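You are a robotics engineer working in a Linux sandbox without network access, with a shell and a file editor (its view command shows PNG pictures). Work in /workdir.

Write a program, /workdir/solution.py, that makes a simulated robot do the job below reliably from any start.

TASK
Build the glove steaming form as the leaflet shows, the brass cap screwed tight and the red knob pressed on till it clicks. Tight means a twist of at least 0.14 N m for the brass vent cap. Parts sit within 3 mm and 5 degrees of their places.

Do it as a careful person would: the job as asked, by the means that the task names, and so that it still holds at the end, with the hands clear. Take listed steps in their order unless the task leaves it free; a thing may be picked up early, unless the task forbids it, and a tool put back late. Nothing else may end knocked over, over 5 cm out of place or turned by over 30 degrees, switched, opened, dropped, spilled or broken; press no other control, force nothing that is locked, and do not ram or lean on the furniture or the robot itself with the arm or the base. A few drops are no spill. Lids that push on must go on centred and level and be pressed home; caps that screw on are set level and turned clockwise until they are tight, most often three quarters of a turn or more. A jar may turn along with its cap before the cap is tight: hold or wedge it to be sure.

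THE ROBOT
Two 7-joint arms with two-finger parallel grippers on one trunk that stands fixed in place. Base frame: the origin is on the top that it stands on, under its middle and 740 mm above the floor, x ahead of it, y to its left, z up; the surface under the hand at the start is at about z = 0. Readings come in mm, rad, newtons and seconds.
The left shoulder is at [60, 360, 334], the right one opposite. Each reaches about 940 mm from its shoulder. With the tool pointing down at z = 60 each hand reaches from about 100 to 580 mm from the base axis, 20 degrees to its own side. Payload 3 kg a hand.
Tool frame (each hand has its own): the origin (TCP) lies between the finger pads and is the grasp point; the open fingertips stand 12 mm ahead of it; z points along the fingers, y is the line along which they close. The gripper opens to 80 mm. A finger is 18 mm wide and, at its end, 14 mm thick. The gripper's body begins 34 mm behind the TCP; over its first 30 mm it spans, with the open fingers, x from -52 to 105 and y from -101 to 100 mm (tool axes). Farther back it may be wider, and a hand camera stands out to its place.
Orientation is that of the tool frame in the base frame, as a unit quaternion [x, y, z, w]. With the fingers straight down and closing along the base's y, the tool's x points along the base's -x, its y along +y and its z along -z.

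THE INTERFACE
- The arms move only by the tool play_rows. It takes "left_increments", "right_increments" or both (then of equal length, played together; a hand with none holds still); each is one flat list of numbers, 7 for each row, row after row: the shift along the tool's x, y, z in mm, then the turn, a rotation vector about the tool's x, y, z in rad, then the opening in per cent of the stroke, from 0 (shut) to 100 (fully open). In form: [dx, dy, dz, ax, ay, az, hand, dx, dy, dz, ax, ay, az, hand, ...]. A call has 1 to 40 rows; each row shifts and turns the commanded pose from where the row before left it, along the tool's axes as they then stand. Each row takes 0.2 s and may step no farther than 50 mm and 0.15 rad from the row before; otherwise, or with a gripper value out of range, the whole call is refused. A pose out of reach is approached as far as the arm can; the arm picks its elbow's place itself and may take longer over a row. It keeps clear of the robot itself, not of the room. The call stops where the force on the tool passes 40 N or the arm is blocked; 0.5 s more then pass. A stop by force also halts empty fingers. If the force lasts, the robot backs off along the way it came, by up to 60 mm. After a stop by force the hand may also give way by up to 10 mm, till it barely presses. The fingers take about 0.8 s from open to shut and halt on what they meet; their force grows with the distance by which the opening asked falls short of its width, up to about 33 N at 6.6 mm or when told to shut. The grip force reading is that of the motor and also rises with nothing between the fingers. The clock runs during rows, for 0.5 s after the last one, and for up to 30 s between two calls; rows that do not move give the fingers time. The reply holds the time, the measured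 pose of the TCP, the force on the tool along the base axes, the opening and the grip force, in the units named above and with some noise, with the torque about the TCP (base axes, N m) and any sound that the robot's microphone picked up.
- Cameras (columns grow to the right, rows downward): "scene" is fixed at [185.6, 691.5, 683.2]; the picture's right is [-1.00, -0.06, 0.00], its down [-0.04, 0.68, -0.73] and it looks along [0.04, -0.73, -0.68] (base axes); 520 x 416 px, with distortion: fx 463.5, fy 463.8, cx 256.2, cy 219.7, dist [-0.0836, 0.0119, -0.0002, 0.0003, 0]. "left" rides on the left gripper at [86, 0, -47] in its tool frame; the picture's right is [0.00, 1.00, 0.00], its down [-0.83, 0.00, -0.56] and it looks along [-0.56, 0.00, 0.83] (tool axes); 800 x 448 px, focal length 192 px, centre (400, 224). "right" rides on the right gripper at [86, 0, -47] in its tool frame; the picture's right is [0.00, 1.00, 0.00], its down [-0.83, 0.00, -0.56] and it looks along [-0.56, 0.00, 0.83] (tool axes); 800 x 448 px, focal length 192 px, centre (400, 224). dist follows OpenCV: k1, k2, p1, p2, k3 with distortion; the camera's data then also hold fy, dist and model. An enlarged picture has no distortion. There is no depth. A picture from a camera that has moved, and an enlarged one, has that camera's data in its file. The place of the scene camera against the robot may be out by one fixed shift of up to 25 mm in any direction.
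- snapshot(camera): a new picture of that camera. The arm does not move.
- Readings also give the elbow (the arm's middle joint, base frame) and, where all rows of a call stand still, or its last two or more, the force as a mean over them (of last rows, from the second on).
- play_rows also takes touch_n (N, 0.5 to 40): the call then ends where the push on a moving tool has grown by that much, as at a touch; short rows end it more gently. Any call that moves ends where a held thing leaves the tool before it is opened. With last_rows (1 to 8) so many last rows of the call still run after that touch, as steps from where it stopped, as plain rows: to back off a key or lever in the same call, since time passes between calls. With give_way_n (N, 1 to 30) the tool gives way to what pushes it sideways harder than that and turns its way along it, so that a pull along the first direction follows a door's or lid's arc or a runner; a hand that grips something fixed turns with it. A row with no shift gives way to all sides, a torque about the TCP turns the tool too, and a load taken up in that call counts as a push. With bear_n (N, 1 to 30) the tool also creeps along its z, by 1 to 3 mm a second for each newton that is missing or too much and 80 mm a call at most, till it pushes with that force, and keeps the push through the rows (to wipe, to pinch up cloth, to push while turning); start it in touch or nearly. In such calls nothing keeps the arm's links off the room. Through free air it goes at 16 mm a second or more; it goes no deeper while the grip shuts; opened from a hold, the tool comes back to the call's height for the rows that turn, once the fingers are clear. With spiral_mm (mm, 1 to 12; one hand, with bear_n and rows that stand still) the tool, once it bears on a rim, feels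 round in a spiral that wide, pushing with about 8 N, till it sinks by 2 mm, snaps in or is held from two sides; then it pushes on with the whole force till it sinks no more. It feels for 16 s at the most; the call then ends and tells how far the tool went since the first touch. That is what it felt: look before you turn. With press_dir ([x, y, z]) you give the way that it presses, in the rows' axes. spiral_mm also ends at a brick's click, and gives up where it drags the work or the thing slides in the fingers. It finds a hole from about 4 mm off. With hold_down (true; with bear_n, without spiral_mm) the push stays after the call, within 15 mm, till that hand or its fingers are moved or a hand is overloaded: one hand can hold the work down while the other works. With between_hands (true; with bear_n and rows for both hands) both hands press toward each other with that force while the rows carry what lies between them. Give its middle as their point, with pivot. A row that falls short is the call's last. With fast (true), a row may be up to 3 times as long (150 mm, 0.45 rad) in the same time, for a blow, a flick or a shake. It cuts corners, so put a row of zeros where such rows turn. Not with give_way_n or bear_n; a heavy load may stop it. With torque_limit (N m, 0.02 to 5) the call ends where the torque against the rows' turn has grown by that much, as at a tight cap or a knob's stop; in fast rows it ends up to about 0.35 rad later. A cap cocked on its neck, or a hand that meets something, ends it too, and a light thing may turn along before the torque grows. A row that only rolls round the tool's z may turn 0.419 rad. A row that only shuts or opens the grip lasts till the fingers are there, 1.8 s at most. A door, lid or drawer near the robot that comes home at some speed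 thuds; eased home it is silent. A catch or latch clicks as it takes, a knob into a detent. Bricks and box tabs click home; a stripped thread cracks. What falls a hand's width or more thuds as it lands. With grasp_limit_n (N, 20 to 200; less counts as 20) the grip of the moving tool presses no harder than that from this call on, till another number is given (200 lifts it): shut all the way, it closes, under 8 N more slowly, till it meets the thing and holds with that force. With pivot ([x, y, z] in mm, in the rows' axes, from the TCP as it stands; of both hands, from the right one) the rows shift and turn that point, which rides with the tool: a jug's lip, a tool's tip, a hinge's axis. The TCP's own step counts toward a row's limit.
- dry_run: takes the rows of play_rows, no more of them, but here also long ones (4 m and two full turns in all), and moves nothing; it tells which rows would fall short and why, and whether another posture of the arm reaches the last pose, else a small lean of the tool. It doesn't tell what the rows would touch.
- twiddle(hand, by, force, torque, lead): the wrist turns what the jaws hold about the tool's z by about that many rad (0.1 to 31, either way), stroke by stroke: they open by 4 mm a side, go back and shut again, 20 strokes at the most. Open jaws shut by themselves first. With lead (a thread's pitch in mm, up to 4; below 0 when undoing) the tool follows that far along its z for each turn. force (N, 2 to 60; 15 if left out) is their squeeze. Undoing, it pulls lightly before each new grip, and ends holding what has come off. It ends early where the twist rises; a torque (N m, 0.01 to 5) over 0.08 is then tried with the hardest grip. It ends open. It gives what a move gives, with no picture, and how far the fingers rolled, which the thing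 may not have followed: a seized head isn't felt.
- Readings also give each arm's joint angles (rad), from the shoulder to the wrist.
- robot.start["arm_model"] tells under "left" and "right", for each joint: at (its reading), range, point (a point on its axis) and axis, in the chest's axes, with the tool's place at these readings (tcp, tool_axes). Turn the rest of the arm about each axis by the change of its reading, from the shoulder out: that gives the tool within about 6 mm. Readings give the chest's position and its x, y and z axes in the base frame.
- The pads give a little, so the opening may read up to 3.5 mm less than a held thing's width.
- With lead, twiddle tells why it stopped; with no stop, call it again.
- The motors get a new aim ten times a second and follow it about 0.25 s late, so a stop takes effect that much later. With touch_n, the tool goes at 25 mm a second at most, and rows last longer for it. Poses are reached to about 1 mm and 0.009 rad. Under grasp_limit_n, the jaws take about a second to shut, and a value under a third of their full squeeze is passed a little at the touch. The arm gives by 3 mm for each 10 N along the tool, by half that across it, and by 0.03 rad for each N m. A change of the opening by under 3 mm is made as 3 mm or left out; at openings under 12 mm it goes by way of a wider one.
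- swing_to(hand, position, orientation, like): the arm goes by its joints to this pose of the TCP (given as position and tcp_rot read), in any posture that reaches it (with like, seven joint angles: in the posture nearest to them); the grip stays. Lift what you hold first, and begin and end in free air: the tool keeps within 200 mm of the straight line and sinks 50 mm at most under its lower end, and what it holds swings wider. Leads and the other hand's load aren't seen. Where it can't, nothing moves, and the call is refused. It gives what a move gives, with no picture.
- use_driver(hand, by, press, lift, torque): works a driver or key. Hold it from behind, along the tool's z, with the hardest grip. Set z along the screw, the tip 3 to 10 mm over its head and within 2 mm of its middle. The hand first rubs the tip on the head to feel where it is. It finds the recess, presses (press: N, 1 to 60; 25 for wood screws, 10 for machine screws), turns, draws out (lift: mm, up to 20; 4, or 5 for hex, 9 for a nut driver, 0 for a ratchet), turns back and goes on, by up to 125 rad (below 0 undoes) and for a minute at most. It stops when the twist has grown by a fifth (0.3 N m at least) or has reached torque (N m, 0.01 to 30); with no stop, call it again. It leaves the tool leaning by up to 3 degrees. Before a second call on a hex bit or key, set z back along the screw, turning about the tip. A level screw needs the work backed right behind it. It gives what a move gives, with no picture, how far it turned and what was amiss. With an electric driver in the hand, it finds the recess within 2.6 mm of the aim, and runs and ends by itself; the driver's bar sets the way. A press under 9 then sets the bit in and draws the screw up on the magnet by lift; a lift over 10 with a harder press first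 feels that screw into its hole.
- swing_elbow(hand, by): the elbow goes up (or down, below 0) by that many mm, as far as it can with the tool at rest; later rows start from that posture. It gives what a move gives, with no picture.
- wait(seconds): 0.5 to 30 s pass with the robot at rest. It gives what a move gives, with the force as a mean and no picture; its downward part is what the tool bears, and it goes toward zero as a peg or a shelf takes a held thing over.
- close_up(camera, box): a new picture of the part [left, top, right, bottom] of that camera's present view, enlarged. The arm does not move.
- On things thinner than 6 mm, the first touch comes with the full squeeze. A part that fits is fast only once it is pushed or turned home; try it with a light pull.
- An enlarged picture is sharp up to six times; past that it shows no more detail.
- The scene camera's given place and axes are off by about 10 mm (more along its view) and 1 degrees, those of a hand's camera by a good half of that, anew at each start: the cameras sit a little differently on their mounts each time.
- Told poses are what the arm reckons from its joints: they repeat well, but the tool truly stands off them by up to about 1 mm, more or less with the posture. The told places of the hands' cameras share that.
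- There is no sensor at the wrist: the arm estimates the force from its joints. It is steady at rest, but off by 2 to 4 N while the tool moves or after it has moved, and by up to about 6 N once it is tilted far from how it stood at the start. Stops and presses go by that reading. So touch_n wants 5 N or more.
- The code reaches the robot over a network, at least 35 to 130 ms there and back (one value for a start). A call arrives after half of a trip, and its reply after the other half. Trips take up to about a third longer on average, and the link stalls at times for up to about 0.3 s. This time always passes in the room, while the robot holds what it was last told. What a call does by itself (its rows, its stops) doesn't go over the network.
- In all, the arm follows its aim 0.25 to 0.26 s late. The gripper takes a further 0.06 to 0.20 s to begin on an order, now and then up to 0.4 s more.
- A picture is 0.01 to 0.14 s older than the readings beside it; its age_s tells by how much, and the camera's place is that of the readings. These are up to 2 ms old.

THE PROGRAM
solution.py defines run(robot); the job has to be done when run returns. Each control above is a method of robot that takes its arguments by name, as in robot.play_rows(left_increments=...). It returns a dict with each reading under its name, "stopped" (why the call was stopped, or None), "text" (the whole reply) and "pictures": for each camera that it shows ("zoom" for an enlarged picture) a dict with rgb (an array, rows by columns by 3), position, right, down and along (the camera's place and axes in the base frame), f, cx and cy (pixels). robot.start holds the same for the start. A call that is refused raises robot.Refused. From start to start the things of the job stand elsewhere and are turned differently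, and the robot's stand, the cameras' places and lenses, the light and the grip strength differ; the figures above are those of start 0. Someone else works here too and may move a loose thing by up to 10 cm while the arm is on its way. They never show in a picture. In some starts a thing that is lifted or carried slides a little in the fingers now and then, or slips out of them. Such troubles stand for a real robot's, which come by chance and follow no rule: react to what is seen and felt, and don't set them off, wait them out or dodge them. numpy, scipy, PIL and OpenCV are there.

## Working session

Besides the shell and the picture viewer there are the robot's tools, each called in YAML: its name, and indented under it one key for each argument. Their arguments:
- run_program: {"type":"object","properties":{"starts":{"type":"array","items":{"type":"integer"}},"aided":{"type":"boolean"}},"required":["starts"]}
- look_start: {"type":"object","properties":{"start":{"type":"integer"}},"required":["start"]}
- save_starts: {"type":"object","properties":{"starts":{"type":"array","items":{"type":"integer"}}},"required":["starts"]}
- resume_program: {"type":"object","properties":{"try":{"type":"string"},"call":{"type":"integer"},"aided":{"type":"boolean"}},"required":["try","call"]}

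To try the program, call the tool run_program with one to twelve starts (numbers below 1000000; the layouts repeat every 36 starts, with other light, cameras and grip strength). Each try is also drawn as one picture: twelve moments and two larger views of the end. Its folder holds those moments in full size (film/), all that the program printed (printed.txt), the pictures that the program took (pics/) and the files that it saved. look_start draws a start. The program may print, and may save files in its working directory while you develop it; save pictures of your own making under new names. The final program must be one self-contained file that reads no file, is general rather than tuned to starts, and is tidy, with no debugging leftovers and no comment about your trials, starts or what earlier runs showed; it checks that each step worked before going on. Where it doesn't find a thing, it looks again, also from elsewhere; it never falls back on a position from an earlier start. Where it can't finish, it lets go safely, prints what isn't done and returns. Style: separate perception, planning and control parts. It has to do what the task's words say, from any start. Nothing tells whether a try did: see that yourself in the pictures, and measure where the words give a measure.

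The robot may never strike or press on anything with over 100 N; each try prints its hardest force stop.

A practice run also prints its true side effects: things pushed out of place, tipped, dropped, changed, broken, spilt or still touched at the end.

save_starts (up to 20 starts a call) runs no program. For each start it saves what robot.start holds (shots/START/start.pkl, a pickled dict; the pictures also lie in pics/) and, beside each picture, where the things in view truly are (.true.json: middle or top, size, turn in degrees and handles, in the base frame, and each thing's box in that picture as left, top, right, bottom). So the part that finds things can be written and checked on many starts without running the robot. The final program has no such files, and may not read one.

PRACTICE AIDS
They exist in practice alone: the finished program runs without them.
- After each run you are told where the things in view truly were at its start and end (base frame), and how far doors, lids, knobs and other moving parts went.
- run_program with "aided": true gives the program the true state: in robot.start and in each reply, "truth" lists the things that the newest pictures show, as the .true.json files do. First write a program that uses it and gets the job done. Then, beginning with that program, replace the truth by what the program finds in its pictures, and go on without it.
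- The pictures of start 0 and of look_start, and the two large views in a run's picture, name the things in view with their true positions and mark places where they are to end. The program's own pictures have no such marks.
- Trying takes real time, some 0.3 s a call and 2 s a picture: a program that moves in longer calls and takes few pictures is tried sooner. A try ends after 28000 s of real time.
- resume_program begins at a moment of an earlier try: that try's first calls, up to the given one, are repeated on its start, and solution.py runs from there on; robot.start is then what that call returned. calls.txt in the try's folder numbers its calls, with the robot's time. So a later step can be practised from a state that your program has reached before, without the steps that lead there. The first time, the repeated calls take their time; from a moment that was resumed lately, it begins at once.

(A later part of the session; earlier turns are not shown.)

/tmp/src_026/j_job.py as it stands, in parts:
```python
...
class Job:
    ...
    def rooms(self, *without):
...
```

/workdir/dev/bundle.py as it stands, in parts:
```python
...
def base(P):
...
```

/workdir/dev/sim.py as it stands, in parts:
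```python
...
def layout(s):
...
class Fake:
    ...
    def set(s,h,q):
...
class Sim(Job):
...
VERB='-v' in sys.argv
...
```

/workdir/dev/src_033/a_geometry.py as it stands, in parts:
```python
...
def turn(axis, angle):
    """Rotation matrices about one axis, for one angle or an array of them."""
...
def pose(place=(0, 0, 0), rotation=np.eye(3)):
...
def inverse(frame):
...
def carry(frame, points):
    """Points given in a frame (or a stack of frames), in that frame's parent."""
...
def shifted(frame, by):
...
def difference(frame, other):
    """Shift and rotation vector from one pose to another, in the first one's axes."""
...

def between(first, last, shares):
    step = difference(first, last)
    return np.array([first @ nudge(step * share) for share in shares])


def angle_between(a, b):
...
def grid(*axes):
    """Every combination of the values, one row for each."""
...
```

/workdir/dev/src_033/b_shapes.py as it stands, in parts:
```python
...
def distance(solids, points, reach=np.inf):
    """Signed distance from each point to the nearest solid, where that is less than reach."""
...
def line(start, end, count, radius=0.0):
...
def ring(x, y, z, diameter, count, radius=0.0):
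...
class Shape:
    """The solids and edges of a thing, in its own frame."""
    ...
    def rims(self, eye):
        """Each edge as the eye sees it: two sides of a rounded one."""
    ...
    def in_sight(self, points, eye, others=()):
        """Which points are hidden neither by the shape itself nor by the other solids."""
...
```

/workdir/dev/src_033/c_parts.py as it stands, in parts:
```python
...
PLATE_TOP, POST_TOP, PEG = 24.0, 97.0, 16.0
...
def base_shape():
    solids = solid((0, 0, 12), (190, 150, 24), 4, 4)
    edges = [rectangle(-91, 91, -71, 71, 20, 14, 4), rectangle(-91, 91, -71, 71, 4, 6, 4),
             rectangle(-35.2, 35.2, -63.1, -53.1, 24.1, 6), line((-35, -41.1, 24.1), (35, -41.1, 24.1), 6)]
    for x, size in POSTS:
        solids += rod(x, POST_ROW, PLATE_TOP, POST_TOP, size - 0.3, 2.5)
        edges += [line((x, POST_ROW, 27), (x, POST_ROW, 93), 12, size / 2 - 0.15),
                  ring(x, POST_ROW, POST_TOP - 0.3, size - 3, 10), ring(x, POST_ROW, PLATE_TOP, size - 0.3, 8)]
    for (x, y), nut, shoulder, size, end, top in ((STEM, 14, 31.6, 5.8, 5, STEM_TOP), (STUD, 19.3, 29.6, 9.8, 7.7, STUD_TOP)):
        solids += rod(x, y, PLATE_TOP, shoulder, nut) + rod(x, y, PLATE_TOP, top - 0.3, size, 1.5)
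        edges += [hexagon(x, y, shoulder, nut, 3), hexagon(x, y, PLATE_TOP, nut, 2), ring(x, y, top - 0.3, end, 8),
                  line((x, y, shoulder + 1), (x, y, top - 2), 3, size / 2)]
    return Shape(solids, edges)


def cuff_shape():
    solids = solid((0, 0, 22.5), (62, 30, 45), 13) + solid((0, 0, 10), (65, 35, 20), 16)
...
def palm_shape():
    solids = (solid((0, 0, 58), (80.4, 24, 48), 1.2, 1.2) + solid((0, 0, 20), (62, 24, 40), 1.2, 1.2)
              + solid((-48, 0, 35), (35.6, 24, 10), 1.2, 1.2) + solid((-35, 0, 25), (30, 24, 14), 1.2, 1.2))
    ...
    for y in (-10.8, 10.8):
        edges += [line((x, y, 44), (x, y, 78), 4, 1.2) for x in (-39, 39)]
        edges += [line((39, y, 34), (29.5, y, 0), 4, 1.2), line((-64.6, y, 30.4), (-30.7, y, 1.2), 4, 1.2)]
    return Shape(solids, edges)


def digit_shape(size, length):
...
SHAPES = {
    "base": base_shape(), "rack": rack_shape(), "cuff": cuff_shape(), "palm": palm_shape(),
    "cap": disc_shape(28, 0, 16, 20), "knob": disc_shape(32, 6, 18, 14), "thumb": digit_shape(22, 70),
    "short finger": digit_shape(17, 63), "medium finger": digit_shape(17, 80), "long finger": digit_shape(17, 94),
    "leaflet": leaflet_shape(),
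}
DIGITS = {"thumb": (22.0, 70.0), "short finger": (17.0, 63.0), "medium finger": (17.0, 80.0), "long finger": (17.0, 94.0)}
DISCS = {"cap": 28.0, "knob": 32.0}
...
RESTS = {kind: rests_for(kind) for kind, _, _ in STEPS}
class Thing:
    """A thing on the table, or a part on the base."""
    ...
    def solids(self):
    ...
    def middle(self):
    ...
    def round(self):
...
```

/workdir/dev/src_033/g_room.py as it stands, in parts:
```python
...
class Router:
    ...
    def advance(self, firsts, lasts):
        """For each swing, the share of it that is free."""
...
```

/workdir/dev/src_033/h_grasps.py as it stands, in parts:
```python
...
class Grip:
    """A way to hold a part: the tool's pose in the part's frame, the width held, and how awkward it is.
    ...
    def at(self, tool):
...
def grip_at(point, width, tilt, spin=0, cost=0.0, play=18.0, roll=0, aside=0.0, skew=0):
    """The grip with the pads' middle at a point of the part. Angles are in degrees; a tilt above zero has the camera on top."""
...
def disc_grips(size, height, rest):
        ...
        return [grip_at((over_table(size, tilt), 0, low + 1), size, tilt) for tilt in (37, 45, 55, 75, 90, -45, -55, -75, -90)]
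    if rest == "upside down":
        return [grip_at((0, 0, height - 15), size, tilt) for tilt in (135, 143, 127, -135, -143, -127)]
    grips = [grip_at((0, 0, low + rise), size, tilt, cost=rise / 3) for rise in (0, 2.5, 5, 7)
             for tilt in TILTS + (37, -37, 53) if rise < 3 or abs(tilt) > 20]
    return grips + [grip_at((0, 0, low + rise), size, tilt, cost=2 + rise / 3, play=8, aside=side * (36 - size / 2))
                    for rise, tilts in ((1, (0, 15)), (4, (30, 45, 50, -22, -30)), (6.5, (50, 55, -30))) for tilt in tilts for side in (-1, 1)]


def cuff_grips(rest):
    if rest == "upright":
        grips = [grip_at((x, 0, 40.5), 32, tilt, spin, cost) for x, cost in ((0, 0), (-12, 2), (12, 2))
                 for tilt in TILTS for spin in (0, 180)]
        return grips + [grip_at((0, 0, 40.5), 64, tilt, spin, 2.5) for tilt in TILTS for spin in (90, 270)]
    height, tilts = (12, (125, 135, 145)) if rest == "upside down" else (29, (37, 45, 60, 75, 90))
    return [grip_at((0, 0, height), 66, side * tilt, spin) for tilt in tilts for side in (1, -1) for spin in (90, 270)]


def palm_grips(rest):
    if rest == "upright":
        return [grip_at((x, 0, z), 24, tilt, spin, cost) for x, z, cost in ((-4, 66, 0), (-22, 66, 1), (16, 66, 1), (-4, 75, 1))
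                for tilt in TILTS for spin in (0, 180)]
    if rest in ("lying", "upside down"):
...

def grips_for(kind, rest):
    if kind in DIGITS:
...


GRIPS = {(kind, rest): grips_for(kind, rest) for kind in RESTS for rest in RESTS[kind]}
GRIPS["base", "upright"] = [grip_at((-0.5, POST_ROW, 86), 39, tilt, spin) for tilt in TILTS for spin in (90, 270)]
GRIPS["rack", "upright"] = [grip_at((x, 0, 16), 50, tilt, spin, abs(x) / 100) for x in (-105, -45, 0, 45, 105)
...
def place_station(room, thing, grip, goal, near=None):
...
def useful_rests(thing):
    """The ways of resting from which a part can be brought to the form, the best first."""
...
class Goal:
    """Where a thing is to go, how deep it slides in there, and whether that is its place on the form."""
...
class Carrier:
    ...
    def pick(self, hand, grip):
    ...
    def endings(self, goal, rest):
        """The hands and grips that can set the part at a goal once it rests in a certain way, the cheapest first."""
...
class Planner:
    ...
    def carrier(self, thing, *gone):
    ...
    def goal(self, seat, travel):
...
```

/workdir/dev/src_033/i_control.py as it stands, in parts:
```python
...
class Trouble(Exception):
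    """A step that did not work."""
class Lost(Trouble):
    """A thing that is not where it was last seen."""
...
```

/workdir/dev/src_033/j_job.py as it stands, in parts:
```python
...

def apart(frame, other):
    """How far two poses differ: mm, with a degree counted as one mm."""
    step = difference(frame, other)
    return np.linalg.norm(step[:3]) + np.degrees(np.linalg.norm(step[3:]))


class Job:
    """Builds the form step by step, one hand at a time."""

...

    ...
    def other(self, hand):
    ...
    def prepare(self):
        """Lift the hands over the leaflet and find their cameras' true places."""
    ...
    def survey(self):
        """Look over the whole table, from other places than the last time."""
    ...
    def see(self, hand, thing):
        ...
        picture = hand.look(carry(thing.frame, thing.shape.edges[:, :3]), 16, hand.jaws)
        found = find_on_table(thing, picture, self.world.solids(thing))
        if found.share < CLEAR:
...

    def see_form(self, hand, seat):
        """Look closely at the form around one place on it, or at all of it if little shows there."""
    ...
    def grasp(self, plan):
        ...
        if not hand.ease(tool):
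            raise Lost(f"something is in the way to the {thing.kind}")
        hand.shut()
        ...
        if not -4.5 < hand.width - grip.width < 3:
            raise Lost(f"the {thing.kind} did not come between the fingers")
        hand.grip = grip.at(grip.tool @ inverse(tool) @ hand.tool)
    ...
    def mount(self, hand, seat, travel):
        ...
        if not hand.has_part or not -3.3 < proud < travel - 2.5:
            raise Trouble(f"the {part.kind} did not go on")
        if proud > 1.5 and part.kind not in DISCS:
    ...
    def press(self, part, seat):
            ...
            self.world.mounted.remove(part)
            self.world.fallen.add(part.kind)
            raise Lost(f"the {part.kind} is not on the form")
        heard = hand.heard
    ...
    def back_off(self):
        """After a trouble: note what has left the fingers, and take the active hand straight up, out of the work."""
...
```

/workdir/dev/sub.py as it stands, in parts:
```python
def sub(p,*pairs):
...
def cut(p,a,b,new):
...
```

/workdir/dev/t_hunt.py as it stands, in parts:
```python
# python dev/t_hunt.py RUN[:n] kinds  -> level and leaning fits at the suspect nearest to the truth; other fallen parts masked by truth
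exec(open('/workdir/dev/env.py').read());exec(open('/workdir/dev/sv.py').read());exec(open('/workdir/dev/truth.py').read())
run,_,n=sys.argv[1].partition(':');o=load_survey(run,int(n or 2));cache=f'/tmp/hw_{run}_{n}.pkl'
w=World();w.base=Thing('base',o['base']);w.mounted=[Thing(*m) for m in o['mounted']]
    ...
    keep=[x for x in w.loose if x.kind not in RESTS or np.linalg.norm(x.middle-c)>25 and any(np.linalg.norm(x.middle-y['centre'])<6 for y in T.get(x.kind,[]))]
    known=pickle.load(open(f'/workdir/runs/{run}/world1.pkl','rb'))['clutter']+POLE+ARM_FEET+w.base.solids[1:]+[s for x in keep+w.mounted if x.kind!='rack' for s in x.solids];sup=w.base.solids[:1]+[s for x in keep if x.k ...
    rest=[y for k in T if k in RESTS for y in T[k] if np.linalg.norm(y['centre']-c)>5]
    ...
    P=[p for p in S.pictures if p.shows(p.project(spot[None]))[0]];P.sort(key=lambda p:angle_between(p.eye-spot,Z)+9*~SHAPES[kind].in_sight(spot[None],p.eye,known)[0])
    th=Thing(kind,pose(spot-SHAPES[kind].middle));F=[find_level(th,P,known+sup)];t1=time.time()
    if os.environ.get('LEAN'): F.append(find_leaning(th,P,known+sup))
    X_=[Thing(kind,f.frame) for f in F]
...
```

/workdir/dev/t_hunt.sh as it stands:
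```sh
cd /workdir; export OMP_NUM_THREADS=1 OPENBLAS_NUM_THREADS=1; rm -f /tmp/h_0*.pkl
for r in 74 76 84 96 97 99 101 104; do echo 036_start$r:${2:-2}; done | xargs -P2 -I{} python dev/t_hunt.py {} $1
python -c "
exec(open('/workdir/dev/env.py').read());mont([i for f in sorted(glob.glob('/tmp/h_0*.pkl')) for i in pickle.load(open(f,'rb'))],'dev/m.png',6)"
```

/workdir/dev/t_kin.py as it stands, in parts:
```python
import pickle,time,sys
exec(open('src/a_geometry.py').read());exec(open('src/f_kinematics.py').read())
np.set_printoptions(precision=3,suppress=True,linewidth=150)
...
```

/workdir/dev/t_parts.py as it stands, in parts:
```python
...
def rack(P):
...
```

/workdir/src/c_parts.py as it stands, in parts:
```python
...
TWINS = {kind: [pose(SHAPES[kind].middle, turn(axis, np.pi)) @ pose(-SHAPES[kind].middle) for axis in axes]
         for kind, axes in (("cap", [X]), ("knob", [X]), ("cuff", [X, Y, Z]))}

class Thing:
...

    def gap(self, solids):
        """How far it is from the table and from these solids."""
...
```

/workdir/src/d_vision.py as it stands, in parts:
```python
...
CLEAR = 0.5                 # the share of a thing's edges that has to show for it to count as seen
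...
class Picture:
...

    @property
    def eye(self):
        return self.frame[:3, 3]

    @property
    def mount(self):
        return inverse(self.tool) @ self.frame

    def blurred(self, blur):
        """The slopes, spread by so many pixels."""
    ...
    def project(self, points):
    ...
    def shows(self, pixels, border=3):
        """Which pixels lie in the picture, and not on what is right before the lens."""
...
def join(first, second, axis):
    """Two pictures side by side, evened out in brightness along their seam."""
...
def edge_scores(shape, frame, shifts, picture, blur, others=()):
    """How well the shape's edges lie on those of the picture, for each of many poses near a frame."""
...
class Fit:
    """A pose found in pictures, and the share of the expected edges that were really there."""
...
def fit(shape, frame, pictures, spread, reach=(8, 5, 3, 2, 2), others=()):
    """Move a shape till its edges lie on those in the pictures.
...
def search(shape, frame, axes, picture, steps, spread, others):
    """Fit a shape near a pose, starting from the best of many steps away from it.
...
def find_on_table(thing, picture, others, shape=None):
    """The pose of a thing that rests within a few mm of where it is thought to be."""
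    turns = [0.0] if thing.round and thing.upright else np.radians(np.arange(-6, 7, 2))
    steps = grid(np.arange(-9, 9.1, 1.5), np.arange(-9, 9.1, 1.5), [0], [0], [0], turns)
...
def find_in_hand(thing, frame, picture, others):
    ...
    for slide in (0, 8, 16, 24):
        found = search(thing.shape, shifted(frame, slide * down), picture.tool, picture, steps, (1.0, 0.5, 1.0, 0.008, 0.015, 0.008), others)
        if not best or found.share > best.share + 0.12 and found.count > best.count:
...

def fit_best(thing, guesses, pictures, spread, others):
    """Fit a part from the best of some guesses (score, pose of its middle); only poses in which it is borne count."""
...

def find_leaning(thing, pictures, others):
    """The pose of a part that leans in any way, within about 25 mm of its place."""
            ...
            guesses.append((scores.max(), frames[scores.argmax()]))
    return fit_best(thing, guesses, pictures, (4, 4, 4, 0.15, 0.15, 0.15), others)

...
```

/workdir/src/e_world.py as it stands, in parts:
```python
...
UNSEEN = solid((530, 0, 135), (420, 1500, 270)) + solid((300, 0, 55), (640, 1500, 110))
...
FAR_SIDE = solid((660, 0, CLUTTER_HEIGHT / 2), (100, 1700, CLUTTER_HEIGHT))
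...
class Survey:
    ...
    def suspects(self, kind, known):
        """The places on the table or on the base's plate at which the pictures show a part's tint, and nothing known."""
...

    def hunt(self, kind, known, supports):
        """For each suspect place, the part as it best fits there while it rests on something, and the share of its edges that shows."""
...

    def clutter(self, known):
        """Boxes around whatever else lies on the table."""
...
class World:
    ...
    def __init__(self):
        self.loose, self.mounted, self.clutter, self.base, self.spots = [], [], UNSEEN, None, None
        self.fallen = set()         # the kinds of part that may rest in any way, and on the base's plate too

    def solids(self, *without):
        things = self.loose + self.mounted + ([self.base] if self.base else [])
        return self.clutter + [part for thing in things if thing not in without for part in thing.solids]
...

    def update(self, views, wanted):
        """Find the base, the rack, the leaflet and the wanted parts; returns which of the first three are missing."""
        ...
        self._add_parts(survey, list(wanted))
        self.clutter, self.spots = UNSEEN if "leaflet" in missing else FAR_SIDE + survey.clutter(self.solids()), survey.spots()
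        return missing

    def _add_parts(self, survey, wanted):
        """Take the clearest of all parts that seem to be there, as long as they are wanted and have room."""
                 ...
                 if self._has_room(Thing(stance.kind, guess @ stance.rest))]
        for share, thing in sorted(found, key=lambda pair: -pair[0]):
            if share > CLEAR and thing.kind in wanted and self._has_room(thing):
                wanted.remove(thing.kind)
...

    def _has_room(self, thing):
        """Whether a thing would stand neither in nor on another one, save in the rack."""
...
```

```bash
cd /workdir; export OMP_NUM_THREADS=1; cat > /tmp/e1.py <<'EOF'
import sys;sys.path.insert(0,'/workdir/dev')
from sub import *
sub('src/c_parts.py','''        edges += [line((39, y, 34), (29.5, y, 0), 4, 1.2), line((-64.6, y, 30.4), (-30.7, y, 1.2), 4, 1.2)]
''','''        edges += [line((39, y, 34), (29.5, y, 0), 4, 1.2), line((-64.6, y, 30.4), (-30.7, y, 1.2), 4, 1.2)]
        edges += [line((x, y, z) + 1.2 * (X + np.sign(y) * Y) * (side, 1, 1) - 0.1 * way, (x, y, z) + 1.2 * (X + np.sign(y) * Y) * (side, 1, 1) + 0.1 * way, 1)
                  for x, z in [] for side in (-1, 1) for way in [Z]]
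''')
cut('src/c_parts.py','        edges += [line((x, y, z) + 1.2','    return Shape(solids, edges)\n\n\ndef digit_shape','''    vents = Shape([], [ring(x, z, 0, 2.4, 4) for x, z in grid((-24, 0, 24), (23, 45, 67))])
    edges += [vents.at(pose(y * Y, turn(X, np.pi / 2))).edges for y in (-12, 12)]
''')
cut('src/d_vision.py','def fit_best(','def find_leaning(','''def fit_best(thing, guesses, pictures, spread, supports, others):
    """Fit a part from the best of some guesses (score, pose of its middle); only poses in which it is borne count."""
    best = Fit(thing.frame)
    for _, frame in sorted(guesses, key=lambda guess: -guess[0])[:12]:
        axes = pose(frame[:3, 3])
        local = inverse(axes) @ frame @ pose(-thing.shape.middle)
        found = fit(thing.shape.at(local), axes, pictures, spread, (7, 5, 3, 2, 2), supports + others)
        found.frame = found.frame @ local
        there = Thing(thing.kind, found.frame)
        if found.merit > best.merit and there.gap(supports) > -4 and there.gap(supports + others) < 4:
            best = found
    return best


def find_level(thing, pictures, supports, others):
    """The pose of a part that rests in any of its ways on the table or the plate, within about 25 mm of its place."""
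    shape, guesses = thing.shape.at(pose(-thing.shape.middle)), []
    spots = thing.middle * (1, 1, 0) + grid(np.arange(-27, 28, 3), np.arange(-27, 28, 3), [0])
    spots[distance(supports, spots + 18 * Z, 5.0) < 0, 2] = PLATE_TOP
    for rest in RESTS[thing.kind].values():
        places = spots + carry(rest, thing.shape.middle)[2] * Z
        for way in np.radians(np.arange(0, 1 if thing.round and abs(rest[2, 2]) > 0.9 else 360, 10)):
            frames = pose(places, turn(Z, way) @ rest[:3, :3])
            scores = sum(edge_scores(shape, frames[len(frames) // 2], frames, picture, 2.5) for picture in pictures)
            guesses.append((scores.max(), frames[scores.argmax()]))
    return fit_best(thing, guesses, pictures, (4, 4, 0, 0, 0, 0.1), supports, others)


''')
sub('src/d_vision.py','def find_leaning(thing, pictures, others):','def find_leaning(thing, pictures, supports, others):','(4, 4, 4, 0.15, 0.15, 0.15), others)','(4, 4, 4, 0.15, 0.15, 0.15), supports, others)')
sub('dev/t_hunt.py','find_level(th,P,known+sup)','find_level(th,P,sup,known)','find_leaning(th,P,known+sup)','find_leaning(th,P,sup,known)','sup=w.base.solids[:1]','sup=w.base.solids[:]')
EOF
python /tmp/e1.py; sed -n '/^def palm_shape/,/^def digit/p' src/c_parts.py | tail -9; LEAN=1 sh dev/t_hunt.sh palm,cuff,cap,knob,short_,medium_
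```

```text
    for y in (-10.8, 10.8):
        edges += [line((x, y, 44), (x, y, 78), 4, 1.2) for x in (-39, 39)]
        edges += [line((39, y, 34), (29.5, y, 0), 4, 1.2), line((-64.6, y, 30.4), (-30.7, y, 1.2), 4, 1.2)]
    vents = Shape([], [ring(x, z, 0, 2.4, 4) for x, z in grid((-24, 0, 24), (23, 45, 67))])
    edges += [vents.at(pose(y * Y, turn(X, np.pi / 2))).edges for y in (-12, 12)]
    return Shape(solids, edges)


def digit_shape(size, length):
74:2 pal z12 t90 s0/5 d10: 0.65n343/e1/t90 0.52n264/e1/t93 6s | cuf z47 t0 s-1/0 d99: 0.91n248/e1/t0 0.91n250/e1/t1 4s | cap z32 t0 s0/5 d2: 0.92n95/e1/t0 0.97n98/e1/t5 1s | kno z9 t0 s0/6 d1: 0.79n137/e1/t0 0.90n157/e2/t5 1s | sho z31 t0 s0/1 d251: 0.66n110/e4/t0 0.69n123/e3/t0 1s | med z33 t90 s0/4 d10: 0.60n86/e4/t90 0.21n28/e39/t62 1s
76:2 pal z43 t40 s0/5 d11: 0.67n325/e1/t40 0.63n325/e25/t39 5s | cuf z23 t0 s0/3 d1: 0.90n184/e1/t0 0.89n182/e2/t0 4s | cap z14 t90 s0/5 d1: 0.83n176/e1/t90 0.82n155/e0/t90 2s | kno z9 t0 s0/6 d1: 0.82n142/e1/t0 0.93n162/e1/t5 2s | sho z33 t90 s0/5 d12: 0.50n85/e12/t90 0.00n0/e12/t0 1s | med z9 t90 s0/4 d1: 0.57n138/e4/t90 0.72n175/e4/t89 1s
84:2 pal z67 t40 s0/3 d19: 0.76n394/e1/t40 0.00n0/e29/t0 6s | cuf z18 t97 s0/3 d5: 0.73n186/e1/t97 0.00n0/e6/t0 4s | cap z32 t0 s1/3 d10: 0.58n64/e1/t0 0.58n72/e1/t6 1s | kno z9 t180 s0/6 d1: 0.79n205/e1/t180 0.00n0/e1/t0 1s | sho z9 t90 s0/1 d8: 0.62n140/e4/t90 0.66n151/e4/t91 1s | med z33 t90 s0/3 d9: 0.76n182/e4/t90 0.77n184/e4/t90 1s
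96:2 pal z12 t90 s0/5 d9: 0.33n95/e14/t90 0.40n179/e2/t89 5s | cuf z18 t97 s0/1 d7: 0.63n182/e1/t97 0.42n154/e17/t89 5s | cap z8 t0 s0/6 d5: 0.86n140/e1/t0 0.92n148/e1/t5 1s | kno z9 t0 s0/6 d1: 0.77n137/e1/t0 0.86n153/e1/t3 1s | sho z31 t0 s-1/0 d99: 0.70n125/e4/t0 0.73n129/e4/t0 1s | med z46 t0 s0/1 d320: 0.40n65/e14/t0 0.00n0/e11/t0 1s
97:2 pal z40 t90 s0/4 d11: 0.46n161/e4/t90 0.51n199/e3/t90 5s | cuf z33 t95 s-1/0 d99: 0.45n118/e2/t95 0.37n69/e7/t134 4s | cap z32 t180 s0/4 d1: 0.70n106/e1/t180 0.78n86/e1/t3 1s | kno z9 t180 s0/6 d0: 0.64n125/e1/t180 0.00n0/e1/t0 1s | sho z31 t0 s-1/0 d99: 0.59n103/e4/t0 0.73n130/e5/t1 1s | med z33 t90 s0/2 d12: 0.67n159/e5/t90 0.67n157/e5/t90 1s
99:2 pal z29 t83 s0/4 d16: 0.00n0/e17/t0 0.40n175/e5/t90 4s | cuf z27 t92 s0/1 d2: 0.38n111/e9/t95 0.68n216/e2/t93 4s | cap z8 t0 s0/5 d0: 0.82n147/e1/t0 0.91n171/e2/t5 1s | kno z9 t180 s0/6 d1: 0.83n207/e1/t180 0.00n0/e2/t0 1s | sho z9 t90 s0/1 d10: 0.70n167/e4/t90 0.69n164/e4/t91 1s | med z46 t0 s0/1 d339: 0.47n90/e14/t0 0.00n0/e11/t0 1s
101:2 pal z28 t90 s0/4 d15: 0.28n110/e31/t90 0.80n360/e1/t90 6s | cuf z18 t97 s0/1 d3: 0.54n149/e1/t97 0.00n0/e16/t0 4s | cap z32 t180 s0/4 d0: 0.96n198/e1/t180 0.97n170/e1/t0 1s | kno z33 t0 s0/6 d1: 0.78n138/e1/t0 0.81n141/e1/t4 1s | sho z32 t90 s0/1 d8: 0.54n123/e3/t90 0.64n143/e4/t92 1s | med z9 t90 s0/1 d3: 0.74n153/e4/t90 0.77n152/e4/t89 1s
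104:2 pal z25 t92 s0/4 d6: 0.25n82/e29/t180 0.56n318/e2/t91 6s | cuf z42 t97 s0/1 d6: 0.74n175/e1/t97 0.52n96/e12/t109 4s | cap z32 t0 s0/4 d3: 0.78n80/e1/t0 0.93n93/e2/t5 1s | kno z33 t0 s0/5 d7: 0.61n78/e1/t0 0.68n86/e1/t5 1s | sho z33 t90 s0/1 d11: 0.83n199/e5/t90 0.83n201/e5/t90 2s | med z9 t90 s0/1 d13: 0.70n157/e4/t90 0.71n158/e4/t90 1s
```

```bash
cd /workdir; export OMP_NUM_THREADS=1; cat > /tmp/e1.py <<'EOF'
import sys;sys.path.insert(0,'/workdir/dev')
from sub import *
cut('src/c_parts.py','    vents = Shape([]','    return Shape(solids, edges)\n\n\ndef digit_shape','')
sub('src/c_parts.py','''def digit_shape(size, length):''','''def vents_shape():
    """Some of the steam holes in the palm's faces; they only show from near by."""
    face = Shape([], [ring(x, z, 0, 2.4, 4) for x, z in grid((-24, 0, 24), (23, 45, 67))])
    return face.at(pose(12 * Y, turn(X, np.pi / 2))) + face.at(pose(-12 * Y, turn(X, np.pi / 2)))


def digit_shape(size, length):''',
'''DIGITS = {"thumb"''','''CLOSE_SHAPES = {**SHAPES, "palm": SHAPES["palm"] + vents_shape()}
DIGITS = {"thumb"''',
'''for kind, axes in (("cap", [X]), ("knob", [X]), ("cuff", [X, Y, Z]))}''','''for kind, axes in (("cap", [X]), ("knob", [X]), ("cuff", [X, Y, Z]))}''')
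cut('src/c_parts.py','    @property\n    def rest(self):','    def gap(self','''    @property
    def rest(self):
        """The name of the way that it rests."""
        up, rests = self.frame[2, :3], RESTS.get(self.kind, {"upright": pose()})
        leans = {name: abs(angle_between(rest[2, :3], Z) - angle_between(up, Z)) if self.round else angle_between(rest[2, :3], up)
                 for name, rest in rests.items()}
        return min(leans, key=leans.get) if min(leans.values()) < 0.15 else "leaning"

''')
sub('src/d_vision.py','turns = [0.0] if thing.round and thing.upright else','turns = [0.0] if thing.round and abs(thing.frame[2, 2]) > 0.95 else',
'found = search(thing.shape, shifted(frame, slide * down), picture.tool, picture, steps, (1.0, 0.5, 1.0, 0.008, 0.015, 0.008), others)',
'''found = search(CLOSE_SHAPES[thing.kind], shifted(frame, slide * down), picture.tool, picture, steps,
                       (1.0, 0.5, 1.0, 0.008, 0.015, 0.008), others)''')
cut('src/e_world.py','    def hunt(self','    def clutter(self','''    def hunt(self, kind, supports, others):
        """For each suspect place, the share of a part's edges that shows where it fits best, and the part."""
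        shape = SHAPES[kind]
        for spot in self.suspects(kind, others):
            pictures = [picture for picture in self.pictures if picture.shows(picture.project(spot[None]))[0]]
            pictures.sort(key=lambda picture: angle_between(picture.eye - spot, Z) + 9 * ~shape.in_sight(spot[None], picture.eye, others)[0])
            if len(pictures) > 1:
                thing = Thing(kind, pose(spot - shape.middle))
                found = find_level(thing, pictures, supports, others)
                if found.share < 1.3 * CLEAR:
                    leaning = find_leaning(thing, pictures, supports, others)
                    found = leaning if leaning.share > found.share + 0.08 else found
                yield found.share * (found.count > 30), Thing(kind, found.frame)
                if found.share > 1.4 * CLEAR:
                    break

''')
sub('src/e_world.py','''        self.fallen = set()         # the kinds of part that may rest in any way, and on the base's plate too
''','''        self.fallen = set()         # the kinds of part that may rest in any way, and on the base's plate too
        self.doubted = []           # things that a close look did not bear out
        self.strange = None         # the clutter that was there before any part was touched
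''','''        self.clutter, self.spots = UNSEEN if "leaflet" in missing else FAR_SIDE + survey.clutter(self.solids()), survey.spots()
''','''        self.clutter, self.spots = UNSEEN if "leaflet" in missing else FAR_SIDE + survey.clutter(self.solids()), survey.spots()
        if self.strange is None and not missing:
            self.strange = self.clutter
''')
cut('src/e_world.py','        for share, thing in sorted(found, key=lambda pair: -pair[0]):\n            if share > CLEAR and thing.kind in wanted','    def _has_room','''        self._take([(share, thing) for share, thing in found
                    if thing.kind not in self.fallen or thing.kind in DIGITS and share > 1.4 * CLEAR], wanted, CLEAR)
        lost = self.fallen.intersection(wanted) if self.base and self.strange else ()
        for kind in lost:
            supports = self.base.solids[:1] + [part for rack in racks for part in rack.solids]
            found += survey.hunt(kind, supports, self.solids(self.base, *racks) + self.base.solids[1:] + self.strange)
        self._take([(share, thing) for share, thing in found if thing.kind in lost], wanted, 0.8 * CLEAR)

    def _take(self, found, wanted, least):
        """Add the things that show clearly enough, the clearest first, and strike them from the wanted ones."""
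        found = [(share - 0.15 * sum(apart(thing.frame, other.frame) < 12 for other in self.doubted), thing) for share, thing in found]
        for share, thing in sorted(found, key=lambda pair: -pair[0]):
            if share > least and thing.kind in wanted and (
                    self._has_room(thing) or thing.kind in self.fallen and thing.gap(self.solids()) > -4):
                wanted.remove(thing.kind)
                self.loose.append(thing)

''')
cut('src/j_job.py','def apart(frame, other):','class Job:','')
sub('src/a_geometry.py','def between(first, last, shares):','''def apart(frame, other):
    """How far two poses differ: mm, with a degree counted as one mm."""
    step = difference(frame, other)
    return np.linalg.norm(step[:3]) + np.degrees(np.linalg.norm(step[3:]))


def between(first, last, shares):''')
cut('src/j_job.py','        found = find_on_table(thing, picture, self.world.solids(thing))','    def see_form','''        twins = TWINS.get(thing.kind, []) if thing.kind in self.world.fallen else []
        found, *flipped = (find_on_table(Thing(thing.kind, thing.frame @ twin, CLOSE_SHAPES[thing.kind]), picture, self.world.solids(thing))
                           for twin in [np.eye(4)] + twins)
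        found = max([found] + [other for other in flipped if other.merit > found.merit + 8], key=lambda each: each.merit)
        if found.share < CLEAR * (1 if thing.upright else 0.8):
            self.world.doubt(thing)
            raise Lost(f"the {thing.kind} is not where it was")
        thing.frame = found.frame

''')
sub('src/e_world.py','''    def update(self, views, wanted):''','''    def doubt(self, thing):
        """Note that a thing is not, or not quite, what and where it seemed to be."""
        self.fallen.add(thing.kind)
        self.doubted.append(Thing(thing.kind, thing.frame))

    def update(self, views, wanted):''')
sub('src/j_job.py','''            raise Trouble(f"the {part.kind} did not go on")''','''            self.world.fallen.add(part.kind)
            raise Trouble(f"the {part.kind} did not go on")''',
'''            raise Lost(f"the {thing.kind} did not come between the fingers")''','''            self.world.fallen.add(thing.kind)
            raise Lost(f"the {thing.kind} did not come between the fingers")''',
'''            raise Lost(f"something is in the way to the {thing.kind}")''','''            self.world.fallen.add(thing.kind)
            raise Lost(f"something is in the way to the {thing.kind}")''')
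cut('src/h_grasps.py','    height, tilts = (12, (125, 135, 145))','def grips_for','''    if rest == "upside down":
        return [grip_at((0, 0, 12), 66, side * tilt, spin) for tilt in (125, 135, 145) for side in (1, -1) for spin in (90, 270)]
    ways = [(0, 66, 90)] if "lying" in rest else [(-14, 33, 0), (14, 33, 0)]
    return [grip_at((x, 0, 29), width, side * tilt, spin + half) for x, width, spin in ways
            for tilt in (37, 45, 60, 75, 90) for side in (1, -1) for half in (0, 180)]


def palm_grips(rest):
    if rest in ("upright", "slanted"):
        return [grip_at((x, 0, z), 24, tilt, spin, cost) for x, z, cost in ((-4, 66, 0), (-22, 66, 1), (16, 66, 1), (-4, 75, 1))
                for tilt in TILTS for spin in (0, 180)]
    if rest in ("lying", "upside down"):
        height, tilts = (62, (37, 45, 60, 90)) if rest == "lying" else (24, (125, 135, 145))
        return [grip_at((-24, 0, height), 24, side * tilt, spin) for tilt in tilts for side in (1, -1) for spin in (0, 180)]
    # Lying flat it is too wide for the jaws: they pinch the wedge under the thumb's socket.
    face = pose((-61, 0, 33.6), turn(Y, np.radians(20)) @ turn(X, -np.pi / 2 if rest == "flat" else np.pi / 2))
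    return [Grip(face @ grip_at((0, 0, 1.5 * (tilt != 0)), 20, tilt, spin).tool, 20, 30, abs(tilt) / 10)
            for tilt in (0, 15, -15) for spin in (0, 180)]


''')
sub('src/h_grasps.py','''GRIPS["base", "upright"] =''','''GRIPS.update({(kind, "leaning"): [grip for rest in RESTS[kind] for grip in GRIPS[kind, rest]] for kind in RESTS})
GRIPS["base", "upright"] =''')
EOF
python /tmp/e1.py; cat > /tmp/t.py <<'EOF'
exec(open('/workdir/dev/env.py').read())
def wedge(x,theta,y,up):
    d=np.array([np.sin(theta),0,np.cos(theta)]);e=np.array([np.cos(theta),0,-np.sin(theta)])
    top=np.array([x,y*up,40.]);n=np.array([.65,0,.76]);L=(top-(-65.8,0,30))@n/(d@n)
    return [pose(top-d*L/2-9*e,np.c_[np.cross(sg*d,-up*Y),sg*d,-up*Y])@pose(-3*Z) for sg in(1,-1)]
for rest in('flat','flat back'):
    up=RESTS['palm'][rest][2,1].round()
    print(rest,[round(min(apart(g.tool,w) for g in GRIPS['palm',rest]),2) for w in wedge(-49,np.radians(20),0,up)],wedge(-49,np.radians(20),0,up)[0][:3,3])
EOF
python /tmp/t.py; cat dev/sim.py
```

```text
flat [np.float64(0.25), np.float64(0.25)] [-60.84   3.    33.79]
flat back [np.float64(0.25), np.float64(0.25)] [-60.84  -3.    33.79]
# offline kinematic run of Job: python dev/sim.py [-m SEED] [-v] layouts...
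exec(open('/workdir/dev/env.py').read());exec(open('/workdir/dev/truth.py').read())
from lay import things
from collections import Counter
import io,contextlib,traceback
def layout(s):
    for f in sorted(glob.glob(f'/workdir/runs/*/survey1.pkl'))[::-1]:
        if int(f.split('/')[-2].split('start')[1])%36==s:
            T=pickle.load(open(f,'rb'))['truth']
            if T and len(from_truth(T)[0])==12: return from_truth(T)
    T,C=from_truth(things(s));have=Counter(t.kind for t in T)
    if not have['rack']:
        F=[t.frame for t in T if t.kind in('medium finger','long finger')];T.append(Thing('rack',pose(np.mean([f[:3,3] for f in F],0)*(1,1,0),F[0][:3,:3])))
    for k in('cap','knob','short finger'):
        if not have[k]: T.append(Thing(k,pose((500,-60,0))))
    return T,C
class Stuck(Exception): pass
class Refused(Exception): pass
class Fake:
    Refused=Refused
    def __init__(s,n):
        s.start=pickle.load(open(f'/workdir/shots/{n}/start.pkl','rb'));s.r={k:v for k,v in s.start.items() if k!='pictures'};s.arm={h:Kinematics(s.start,h) for h in HANDS};s.short=[]
        for h in HANDS: s.set(h,np.array(s.r[h+'_joint angles']))
    def set(s,h,q):
        T=s.arm[h].forward(q);s.r.update({h+'_position':T[:3,3],h+'_tcp_rot':Rotation.from_matrix(T[:3,:3]).as_quat(),h+'_joint angles':q});return dict(s.r)
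    def go(s,k):
        h=[h for h in HANDS if h+'_increments' in k][0];rows=np.reshape(k[h+'_increments'],(-1,7));a=s.arm[h];q=np.array(s.r[h+'_joint angles']);T=a.forward(q);ok=True
        for r in rows:
            if np.any(r[:6]):
                T=T@nudge(r[:6]);p=a.follow(q[None],T[None],3)[0]
                if np.isnan(p).any(): p=a.follow(q[None],T[None],14)[0]
                if np.isnan(p).any() or a.slack(p)<0: ok=False
                if not np.isnan(p).any(): q=p
        return h,q,ok,rows[-1,6]
    def play_rows(s,**k):
        h,q,ok,w=s.go(k);s.r[h+'_grip_width']=w*.8 if w else s.r[h+'_grip_width']
        if not ok: s.short.append(sys._getframe(5).f_code.co_name)
        return s.set(h,q)
    def dry_run(s,**k): return dict(text='every row is in reach' if s.go(k)[2] else 'no')
    def swing_to(s,hand,like,**k): return s.set(hand,np.array(like))
    def wait(s,**k): return dict(s.r)
Hand.calibrate=lambda s:True;Hand.overview=lambda s:None;Hand.twiddle=lambda s,a:False
tl=lambda g:f'{np.degrees(np.arctan2(np.hypot(*g.tool[2,:2])*np.sign(g.tool[2,0]),-g.tool[2,2])):.0f}'+'*'*(g.start is not g.tool)
_plan=Planner.plan
def plan(s,part,*a):
    r=_plan(s,part,*a)
    if not r.hand: raise Stuck(f'no plan for {part.kind} {part.rest} {part.middle.round()}')
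    if r.cost>6 or not r.goal.final or VERB: print(f"{r.thing.kind[:3]}{'' if r.goal.final else '>'}{r.hand[0]}{tl(r.grip)}:{r.cost:.0f}")
    ST['w']=r.grip.width;return r
Planner.plan=plan;ST={}
_shut=Hand.shut
def shut(s,*a): _shut(s);s.width=s.robot.r[s.name+'_grip_width']=ST['w']
Hand.shut=shut;Hand.has_part=True
class Sim(Job):
    move=None
    def survey(s,look=True):
        for hand in (s.active,s.other(s.active))*look:
            for x,y in VIEWS[s.surveys%2][hand.name]: s.travel(hand,s.planner.viewpoint(hand.name,x,y))
        if not s.surveys:
            T,C=s.truth;w=s.world;w.base=[t for t in T if t.kind=='base'][0];w.loose=[t for t in T if t is not w.base]
            w.clutter=FAR_SIDE+[b for f,h,_,_ in C for b in solid((f[0,3]+20,f[1,3],22.5),(2*(np.abs(f[:3,:3])@h)[0]+50,2*(np.abs(f[:3,:3])@h)[1]+8,45),15)]
            w.spots=grid(np.arange(200,480,20),np.arange(-440,341,20),[15])
        s.surveys+=1;s.lost=False
    def see(s,hand,thing):
        if s.move and s.move(s,thing): raise Lost('moved')
    def see_form(s,*a): pass
    def see_held(s,*a): pass
    def see_seated(s,*a): return np.inf if FEEL else 0
    def lower(s,hand,frame,travel):
        hand.settle(shifted(frame@hand.grip.tool,(0,0,travel+4)));hand.move(frame@hand.grip.tool);return 0
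    def bears_twist(s,h): return True
    def press(s,part,seat):
        hand,st=s.hover(part,seat,press_station);hand.move(st.tool);hand.rise(55);return 0,True
FEEL='FEEL' in os.environ
def mover(seed):
    R=np.random.default_rng(seed);kind=STEPS[R.integers(9)][0];st={}
    def f(job,thing):
        if st or thing.kind!=kind or thing.frame[2,3]>1 and thing.upright or thing.kind not in RESTS: return
        st[0]=1;S=job.world.solids(thing)+POLE+ARM_FEET;old=thing.frame
        for _ in range(200):
            d=R.uniform(40,100)*turn(Z,R.uniform(0,7))@X;m=thing.middle*(1,1,0);F=pose(m+d,turn(Z,R.uniform(-.5,.5)))@pose(-m)@old
            if distance(S,carry(F,thing.shape.edges[:,:3]),50).min()>22 and 60<F[0,3]<560: thing.frame=F;print(f'moved {kind} to {F[:2,3].round()}');return True
    return f
def simulate(n,seed=None,prep=None):
    rob=Fake(n);job=Sim(rob);job.truth=layout(n);job.move=seed is not None and mover(seed*100+n);out=io.StringIO();t=time.time()
    if prep: prep(job)
    with contextlib.redirect_stdout(out):
        try: job.build();res='ok'
        except (Trouble,Stuck) as e: res=f'FAIL {STEPS[job.done][0]}: {e}'
        job.finish()
    L=[l.replace('Trying again: ','!')[:44] for l in out.getvalue().split('\n') if l];L=[l for k,l in enumerate(L) if not k or l!=L[k-1]]
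    print(n,res,f'{time.time()-t:.0f}s',' '.join(L)[:260],set(rob.short) or '',flush=True);return job
VERB='-v' in sys.argv
if __name__=='__main__':
    A=[a for a in sys.argv[1:] if a!='-v'];seed=None
    if A[0]=='-m': seed=int(A[1]);A=A[2:]
    for n in map(int,A): simulate(n,seed)
```

```bash
cd /workdir; export OMP_NUM_THREADS=1 OPENBLAS_NUM_THREADS=1; cat > dev/simdrop.py <<'EOF'
# offline: one part lies fallen in a random way; can the planner mount it?  python dev/simdrop.py SEED...
import sys;ARGS=sys.argv[1:];__name__='x'
exec(open('/workdir/dev/sim.py').read())
WT={'cap':{'upright':1,'upside down':2,'lying':1},'knob':{'upright':1,'upside down':2,'lying':.5},'cuff':{'upright':.5,'lying':2,'lying back':2,'upside down':.5,'on end':.3,'on end back':.3},
    'palm':{'flat':2,'flat back':2,'slanted':1.5,'lying':.5,'upright':.5}}
def setup(seed):
    R=np.random.default_rng(seed);n=int(R.integers(36));k=int(R.choice([0,1,2,2,3,3,4,5,6,8]));kind=STEPS[k][0]
    job=Sim(Fake(n));job.truth=layout(n);job.prepare();job.survey(False);w=job.world
    for kk,seat,_ in STEPS[:k]:
        t=[t for t in w.loose if t.kind==kk][0];w.loose.remove(t);t.frame=w.base.frame@pose(seat);w.mounted.append(t)
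    job.done=k;part=[t for t in w.loose if t.kind==kind][0];W=WT.get(kind,{'lying':1});rest=str(R.choice(list(W),p=np.array(list(W.values()))/sum(W.values())))
    S=w.solids(part)+POLE+ARM_FEET;home=part.middle*(1,1,0);mode=R.choice(3,p=(.55,.3,.15))
    for tr in range(3000):
        if tr==1500: mode=1
        c=[home+np.r_[R.normal(0,35,2),0],home+R.uniform(0,1)*(w.base.frame[:3,3]-home)+np.r_[R.normal(0,50,2),0],carry(w.base.frame,(R.uniform(-85,85),R.uniform(-65,65),24))][mode]
        part.frame=pose(c,turn(Z,R.uniform(0,7)))@RESTS[kind][rest]
        pts=np.vstack([part.shape.at(part.frame).rims(1e4*a)[0] for a in(X,Y)]);pts=np.vstack([pts,(pts+part.middle)/2,part.middle[None]]);pts=pts[pts[:,2]>c[2]+1.5]
        if distance(S,pts,20).min()>.5 and -20<c[0]<600 and min(distance(part.solids,carry(w.base.frame,[(*STEM,36),(*STUD,36),(-14,50,36),(15,50,36)])))>5: break
    w.fallen.add(kind);return job,n,k,part,f"{kind[:6]} {rest} {'plate' if mode==2 else ''} {part.middle[:2].round()}"
def trial(seed):
    job,n,k,part,tag=setup(seed);out=io.StringIO();t=time.time();res='LOOP'
    with contextlib.redirect_stdout(out):
        for _ in range(24):
            try: job.advance()
            except Stuck as e: res='STUCK';break
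            except Trouble as e: print('!'+str(e)[:40]);job.back_off()
            if len(job.world.mounted)>k: res='ok';break
    L=out.getvalue().split('\n')
    if res!='ok' or VERB or len(L)>6: print(seed,f'L{n}',tag,res,f'{time.time()-t:.0f}s',' '.join(L)[:150],flush=True)
    else: print(seed,'ok',flush=True)
    return job
if ARGS and ARGS[0]!='lib':
    for a in ARGS:
        if a!='-v': trial(int(a))
EOF
time (seq 0 79 | xargs -P2 -n 10 python dev/simdrop.py > /tmp/sd.txt 2>&1); grep -c "ok" /tmp/sd.txt; grep -v "^[0-9]* ok$" /tmp/sd.txt | sort -n | cut -c1-200
```

```text
56
2 L30 cuff lying  [382.  47.] STUCK 9s 
6 L16 palm flat back  [261. 249.] STUCK 10s 
11 L4 knob upside down  [413.  87.] STUCK 15s bas>r0:9 
12 L22 cuff on end back  [ 70. 145.] STUCK 9s 
18 L32 cuff lying back  [260. 294.] STUCK 31s 
20 L32 cuff lying back  [310. 238.] STUCK 12s 
22 L27 cuff lying  [306. 411.] STUCK 12s 
24 L13 cuff lying  [226.  75.] STUCK 10s 
29 L33 cap upside down  [ 135. -263.] STUCK 5s 
32 L31 knob upside down  [ 284. -139.] STUCK 8s 
41 L23 long f lying  [ 404. -146.] STUCK 5s 
48 L4 cuff lying back  [254. 315.] STUCK 7s 
49 L1 cuff lying back  [189. 383.] STUCK 4s 
53 L27 cap upside down  [108. 102.] STUCK 9s 
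54 L11 cuff lying back  [315. 207.] STUCK 20s pal>l30:3 
58 L18 cuff upside down  [342. 102.] STUCK 11s 
61 L15 cuff lying back  [180.  -5.] STUCK 15s 
65 L6 cap upside down  [ 431. -400.] STUCK 9s 
67 L28 palm flat  [429.  60.] STUCK 9s 
68 L17 palm lying  [247. -88.] STUCK 22s bas>l-30:11 
69 L1 palm flat back plate [217. 159.] STUCK 0s 
70 L23 cuff lying back  [285. 282.] STUCK 12s 
71 L34 cuff lying back  [150.  11.] STUCK 12s 
75 L23 cuff lying  [404.  79.] STUCK 12s 
real	5m59.415s
user	11m46.749s
sys	0m2.156s
```

```bash
cd /workdir; export OMP_NUM_THREADS=1 OPENBLAS_NUM_THREADS=1; cat > dev/whydrop.py <<'EOF'
import sys;SEEDS=sys.argv[1:];sys.argv=['x','lib']
exec(open('/workdir/dev/simdrop.py').read())
for seed in SEEDS:
    job,n,k,part,tag=setup(int(seed));P=job.planner;c=P.carrier(part);goal=P.goal(*STEPS[k][1:]);print(seed,tag,'axis',part.frame[:2,2].round(1),'base',job.world.base.frame[:2,3].round())
    picks=[(c.pick(h,g).cost,h,g) for _,h,g in c.choices];picks=sorted([p for p in picks if p[0]<np.inf],key=lambda p:p[0])
    for cost,h,g in picks[:6]:
        room=c.rooms[h];o={r:min(place_station(room,part,g,Goal(f),c.pick(h,g).joints).cost for f in c.places(r)).__round__(1) for r in useful_rests(part)}
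        print('  ',h[0],tl(g),f'g{g.cost:.1f} pick {cost:.1f} direct {place_station(room,part,g,goal).cost:.1f}',{a:float(b) for a,b in o.items()})
    print('   endings',{r:[round(float(e[0]),1) for e in c.endings(goal,r)[:2]] for r in useful_rests(part)},len(picks),'picks')
EOF
(python dev/whydrop.py 2 20 24 71 > /tmp/a.txt &  python dev/whydrop.py 6 32 65 67 58 > /tmp/b.txt; wait); cat /tmp/a.txt /tmp/b.txt
```

```text
2 cuff lying  [382.  47.] axis [-1.   0.2] base [183.   8.]
   r -90 g2.8 pick 0.1 direct inf {'upright': inf, 'lying': 0.1, 'lying back': inf}
   r 90 g2.6 pick 0.1 direct inf {'upright': inf, 'lying': 0.1, 'lying back': inf}
   r -75 g2.5 pick 0.2 direct inf {'upright': inf, 'lying': 0.1, 'lying back': inf}
   r -60 g2.1 pick 0.3 direct inf {'upright': inf, 'lying': 0.2, 'lying back': inf}
   l -90 g2.8 pick 0.3 direct inf {'upright': inf, 'lying': 0.1, 'lying back': inf}
   l 90 g2.6 pick 0.3 direct inf {'upright': inf, 'lying': 0.1, 'lying back': inf}
   endings {'upright': [1.9, 1.9], 'lying': [4.3, 5.3], 'lying back': [4.3, 5.3]} 12 picks
20 cuff lying back  [310. 238.] axis [ 1.  -0.2] base [364.  68.]
   r 90 g2.6 pick 0.1 direct inf {'upright': inf, 'lying': inf, 'lying back': 0.1}
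   r -90 g2.8 pick 0.1 direct inf {'upright': inf, 'lying': inf, 'lying back': 0.2}
   r -75 g2.5 pick 0.1 direct inf {'upright': inf, 'lying': inf, 'lying back': 0.1}
   r 75 g2.3 pick 0.1 direct inf {'upright': inf, 'lying': inf, 'lying back': 0.2}
   r -60 g2.1 pick 0.1 direct inf {'upright': inf, 'lying': inf, 'lying back': 0.2}
   l -60 g2.1 pick 0.3 direct inf {'upright': inf, 'lying': inf, 'lying back': 0.5}
   endings {'upright': [1.5, 1.7], 'lying': [1.9, 2.1], 'lying back': [1.9, 2.1]} 10 picks
24 cuff lying  [226.  75.] axis [ 0.5 -0.8] base [353. -10.]
   r -90 g2.8 pick 0.8 direct inf {'upright': inf, 'lying': 0.3, 'lying back': inf}
   l -75 g2.5 pick 1.1 direct inf {'upright': inf, 'lying': 0.2, 'lying back': inf}
   r -75 g2.5 pick 1.1 direct inf {'upright': inf, 'lying': 0.2, 'lying back': inf}
   l -90 g2.8 pick 1.3 direct inf {'upright': inf, 'lying': 0.3, 'lying back': inf}
   endings {'upright': [1.6, 1.9], 'lying': [1.9, 1.9], 'lying back': [1.9, 1.9]} 4 picks
71 cuff lying back  [150.  11.] axis [0.6 0.8] base [294.  33.]
   r -90 g2.8 pick 0.5 direct inf {'upright': inf, 'lying': inf, 'lying back': 0.3}
   r 90 g2.6 pick 0.5 direct inf {'upright': inf, 'lying': inf, 'lying back': 0.2}
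   r 75 g2.3 pick 0.8 direct inf {'upright': inf, 'lying': inf, 'lying back': 0.2}
   l 75 g2.3 pick 1.8 direct inf {'upright': inf, 'lying': inf, 'lying back': 0.6}
   l -90 g2.8 pick 2.4 direct inf {'upright': inf, 'lying': inf, 'lying back': 0.9}
   l 90 g2.6 pick 2.5 direct inf {'upright': inf, 'lying': inf, 'lying back': 1.0}
   endings {'upright': [1.6, 2.0], 'lying': [1.8, 2.0], 'lying back': [1.8, 2.0]} 6 picks
6 palm flat back  [261. 249.] axis [-0.1  1. ] base [306.  33.]
   r -95 g1.5 pick 0.4 direct inf {'upright': inf, 'lying': inf}
   r 95 g1.5 pick 0.5 direct inf {'upright': inf, 'lying': inf}
   l -90 g0.0 pick 5.8 direct inf {'upright': inf, 'lying': inf}
   l -95 g1.5 pick 6.9 direct inf {'upright': inf, 'lying': inf}
   l 95 g1.5 pick 7.4 direct inf {'upright': inf, 'lying': inf}
   endings {'upright': [0.2, 0.4], 'lying': [1.6, 1.7]} 5 picks
32 knob upside down  [ 284. -139.] axis [0. 0.] base [417. -12.]
   r -143 g4.0 pick 0.5 direct inf {'upright': inf, 'lying': inf}
   r -135 g3.8 pick 0.6 direct inf {'upright': inf, 'lying': inf}
   l -143 g4.0 pick 0.7 direct inf {'upright': inf, 'lying': inf}
   l -135 g3.8 pick 0.9 direct inf {'upright': inf, 'lying': inf}
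   endings {'upright': [0.0, 0.0], 'lying': [1.5, 1.8]} 4 picks
65 cap upside down  [ 431. -400.] axis [0. 0.] base [251. -26.]
   r -143 g4.0 pick 0.2 direct inf {'upright': inf, 'lying': inf}
   r -135 g3.8 pick 0.2 direct inf {'upright': inf, 'lying': inf}
   r -127 g3.6 pick 1.2 direct inf {'upright': inf, 'lying': inf}
   l -143 g4.0 pick 2.4 direct inf {'upright': inf, 'lying': inf}
   l -135 g3.8 pick 2.4 direct inf {'upright': inf, 'lying': inf}
   endings {'upright': [0.4, 1.0], 'lying': [1.5, 1.7]} 5 picks
67 palm flat  [429.  60.] axis [ 1. -0.] base [175. -16.]
   r 85 g1.5 pick 0.4 direct inf {'upright': inf, 'lying': 0.4}
   r -85 g1.5 pick 0.4 direct inf {'upright': inf, 'lying': 0.5}
   r 90 g0.0 pick 0.4 direct inf {'upright': inf, 'lying': 1.0}
   l -85 g1.5 pick 0.8 direct inf {'upright': inf, 'lying': 0.6}
   l -90 g0.0 pick 1.0 direct inf {'upright': inf, 'lying': inf}
   r -90 g0.0 pick 1.1 direct inf {'upright': inf, 'lying': inf}
   endings {'upright': [0.6, 0.8], 'lying': []} 12 picks
58 cuff upside down  [342. 102.] axis [-0.  0.] base [231. -55.]
   l -125 g3.6 pick 0.0 direct inf {'upright': inf, 'lying': inf, 'lying back': 0.8}
   l -135 g3.8 pick 0.0 direct inf {'upright': inf, 'lying': inf, 'lying back': inf}
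   l -145 g4.0 pick 0.0 direct inf {'upright': inf, 'lying': inf, 'lying back': inf}
   l 145 g3.8 pick 0.1 direct inf {'upright': inf, 'lying': inf, 'lying back': 1.4}
   r 145 g3.8 pick 0.2 direct inf {'upright': inf, 'lying': inf, 'lying back': 2.0}
   r -145 g4.0 pick 0.2 direct inf {'upright': inf, 'lying': inf, 'lying back': inf}
   endings {'upright': [1.7, 1.8], 'lying': [1.8, 2.0], 'lying back': [1.8, 2.0]} 8 picks
```

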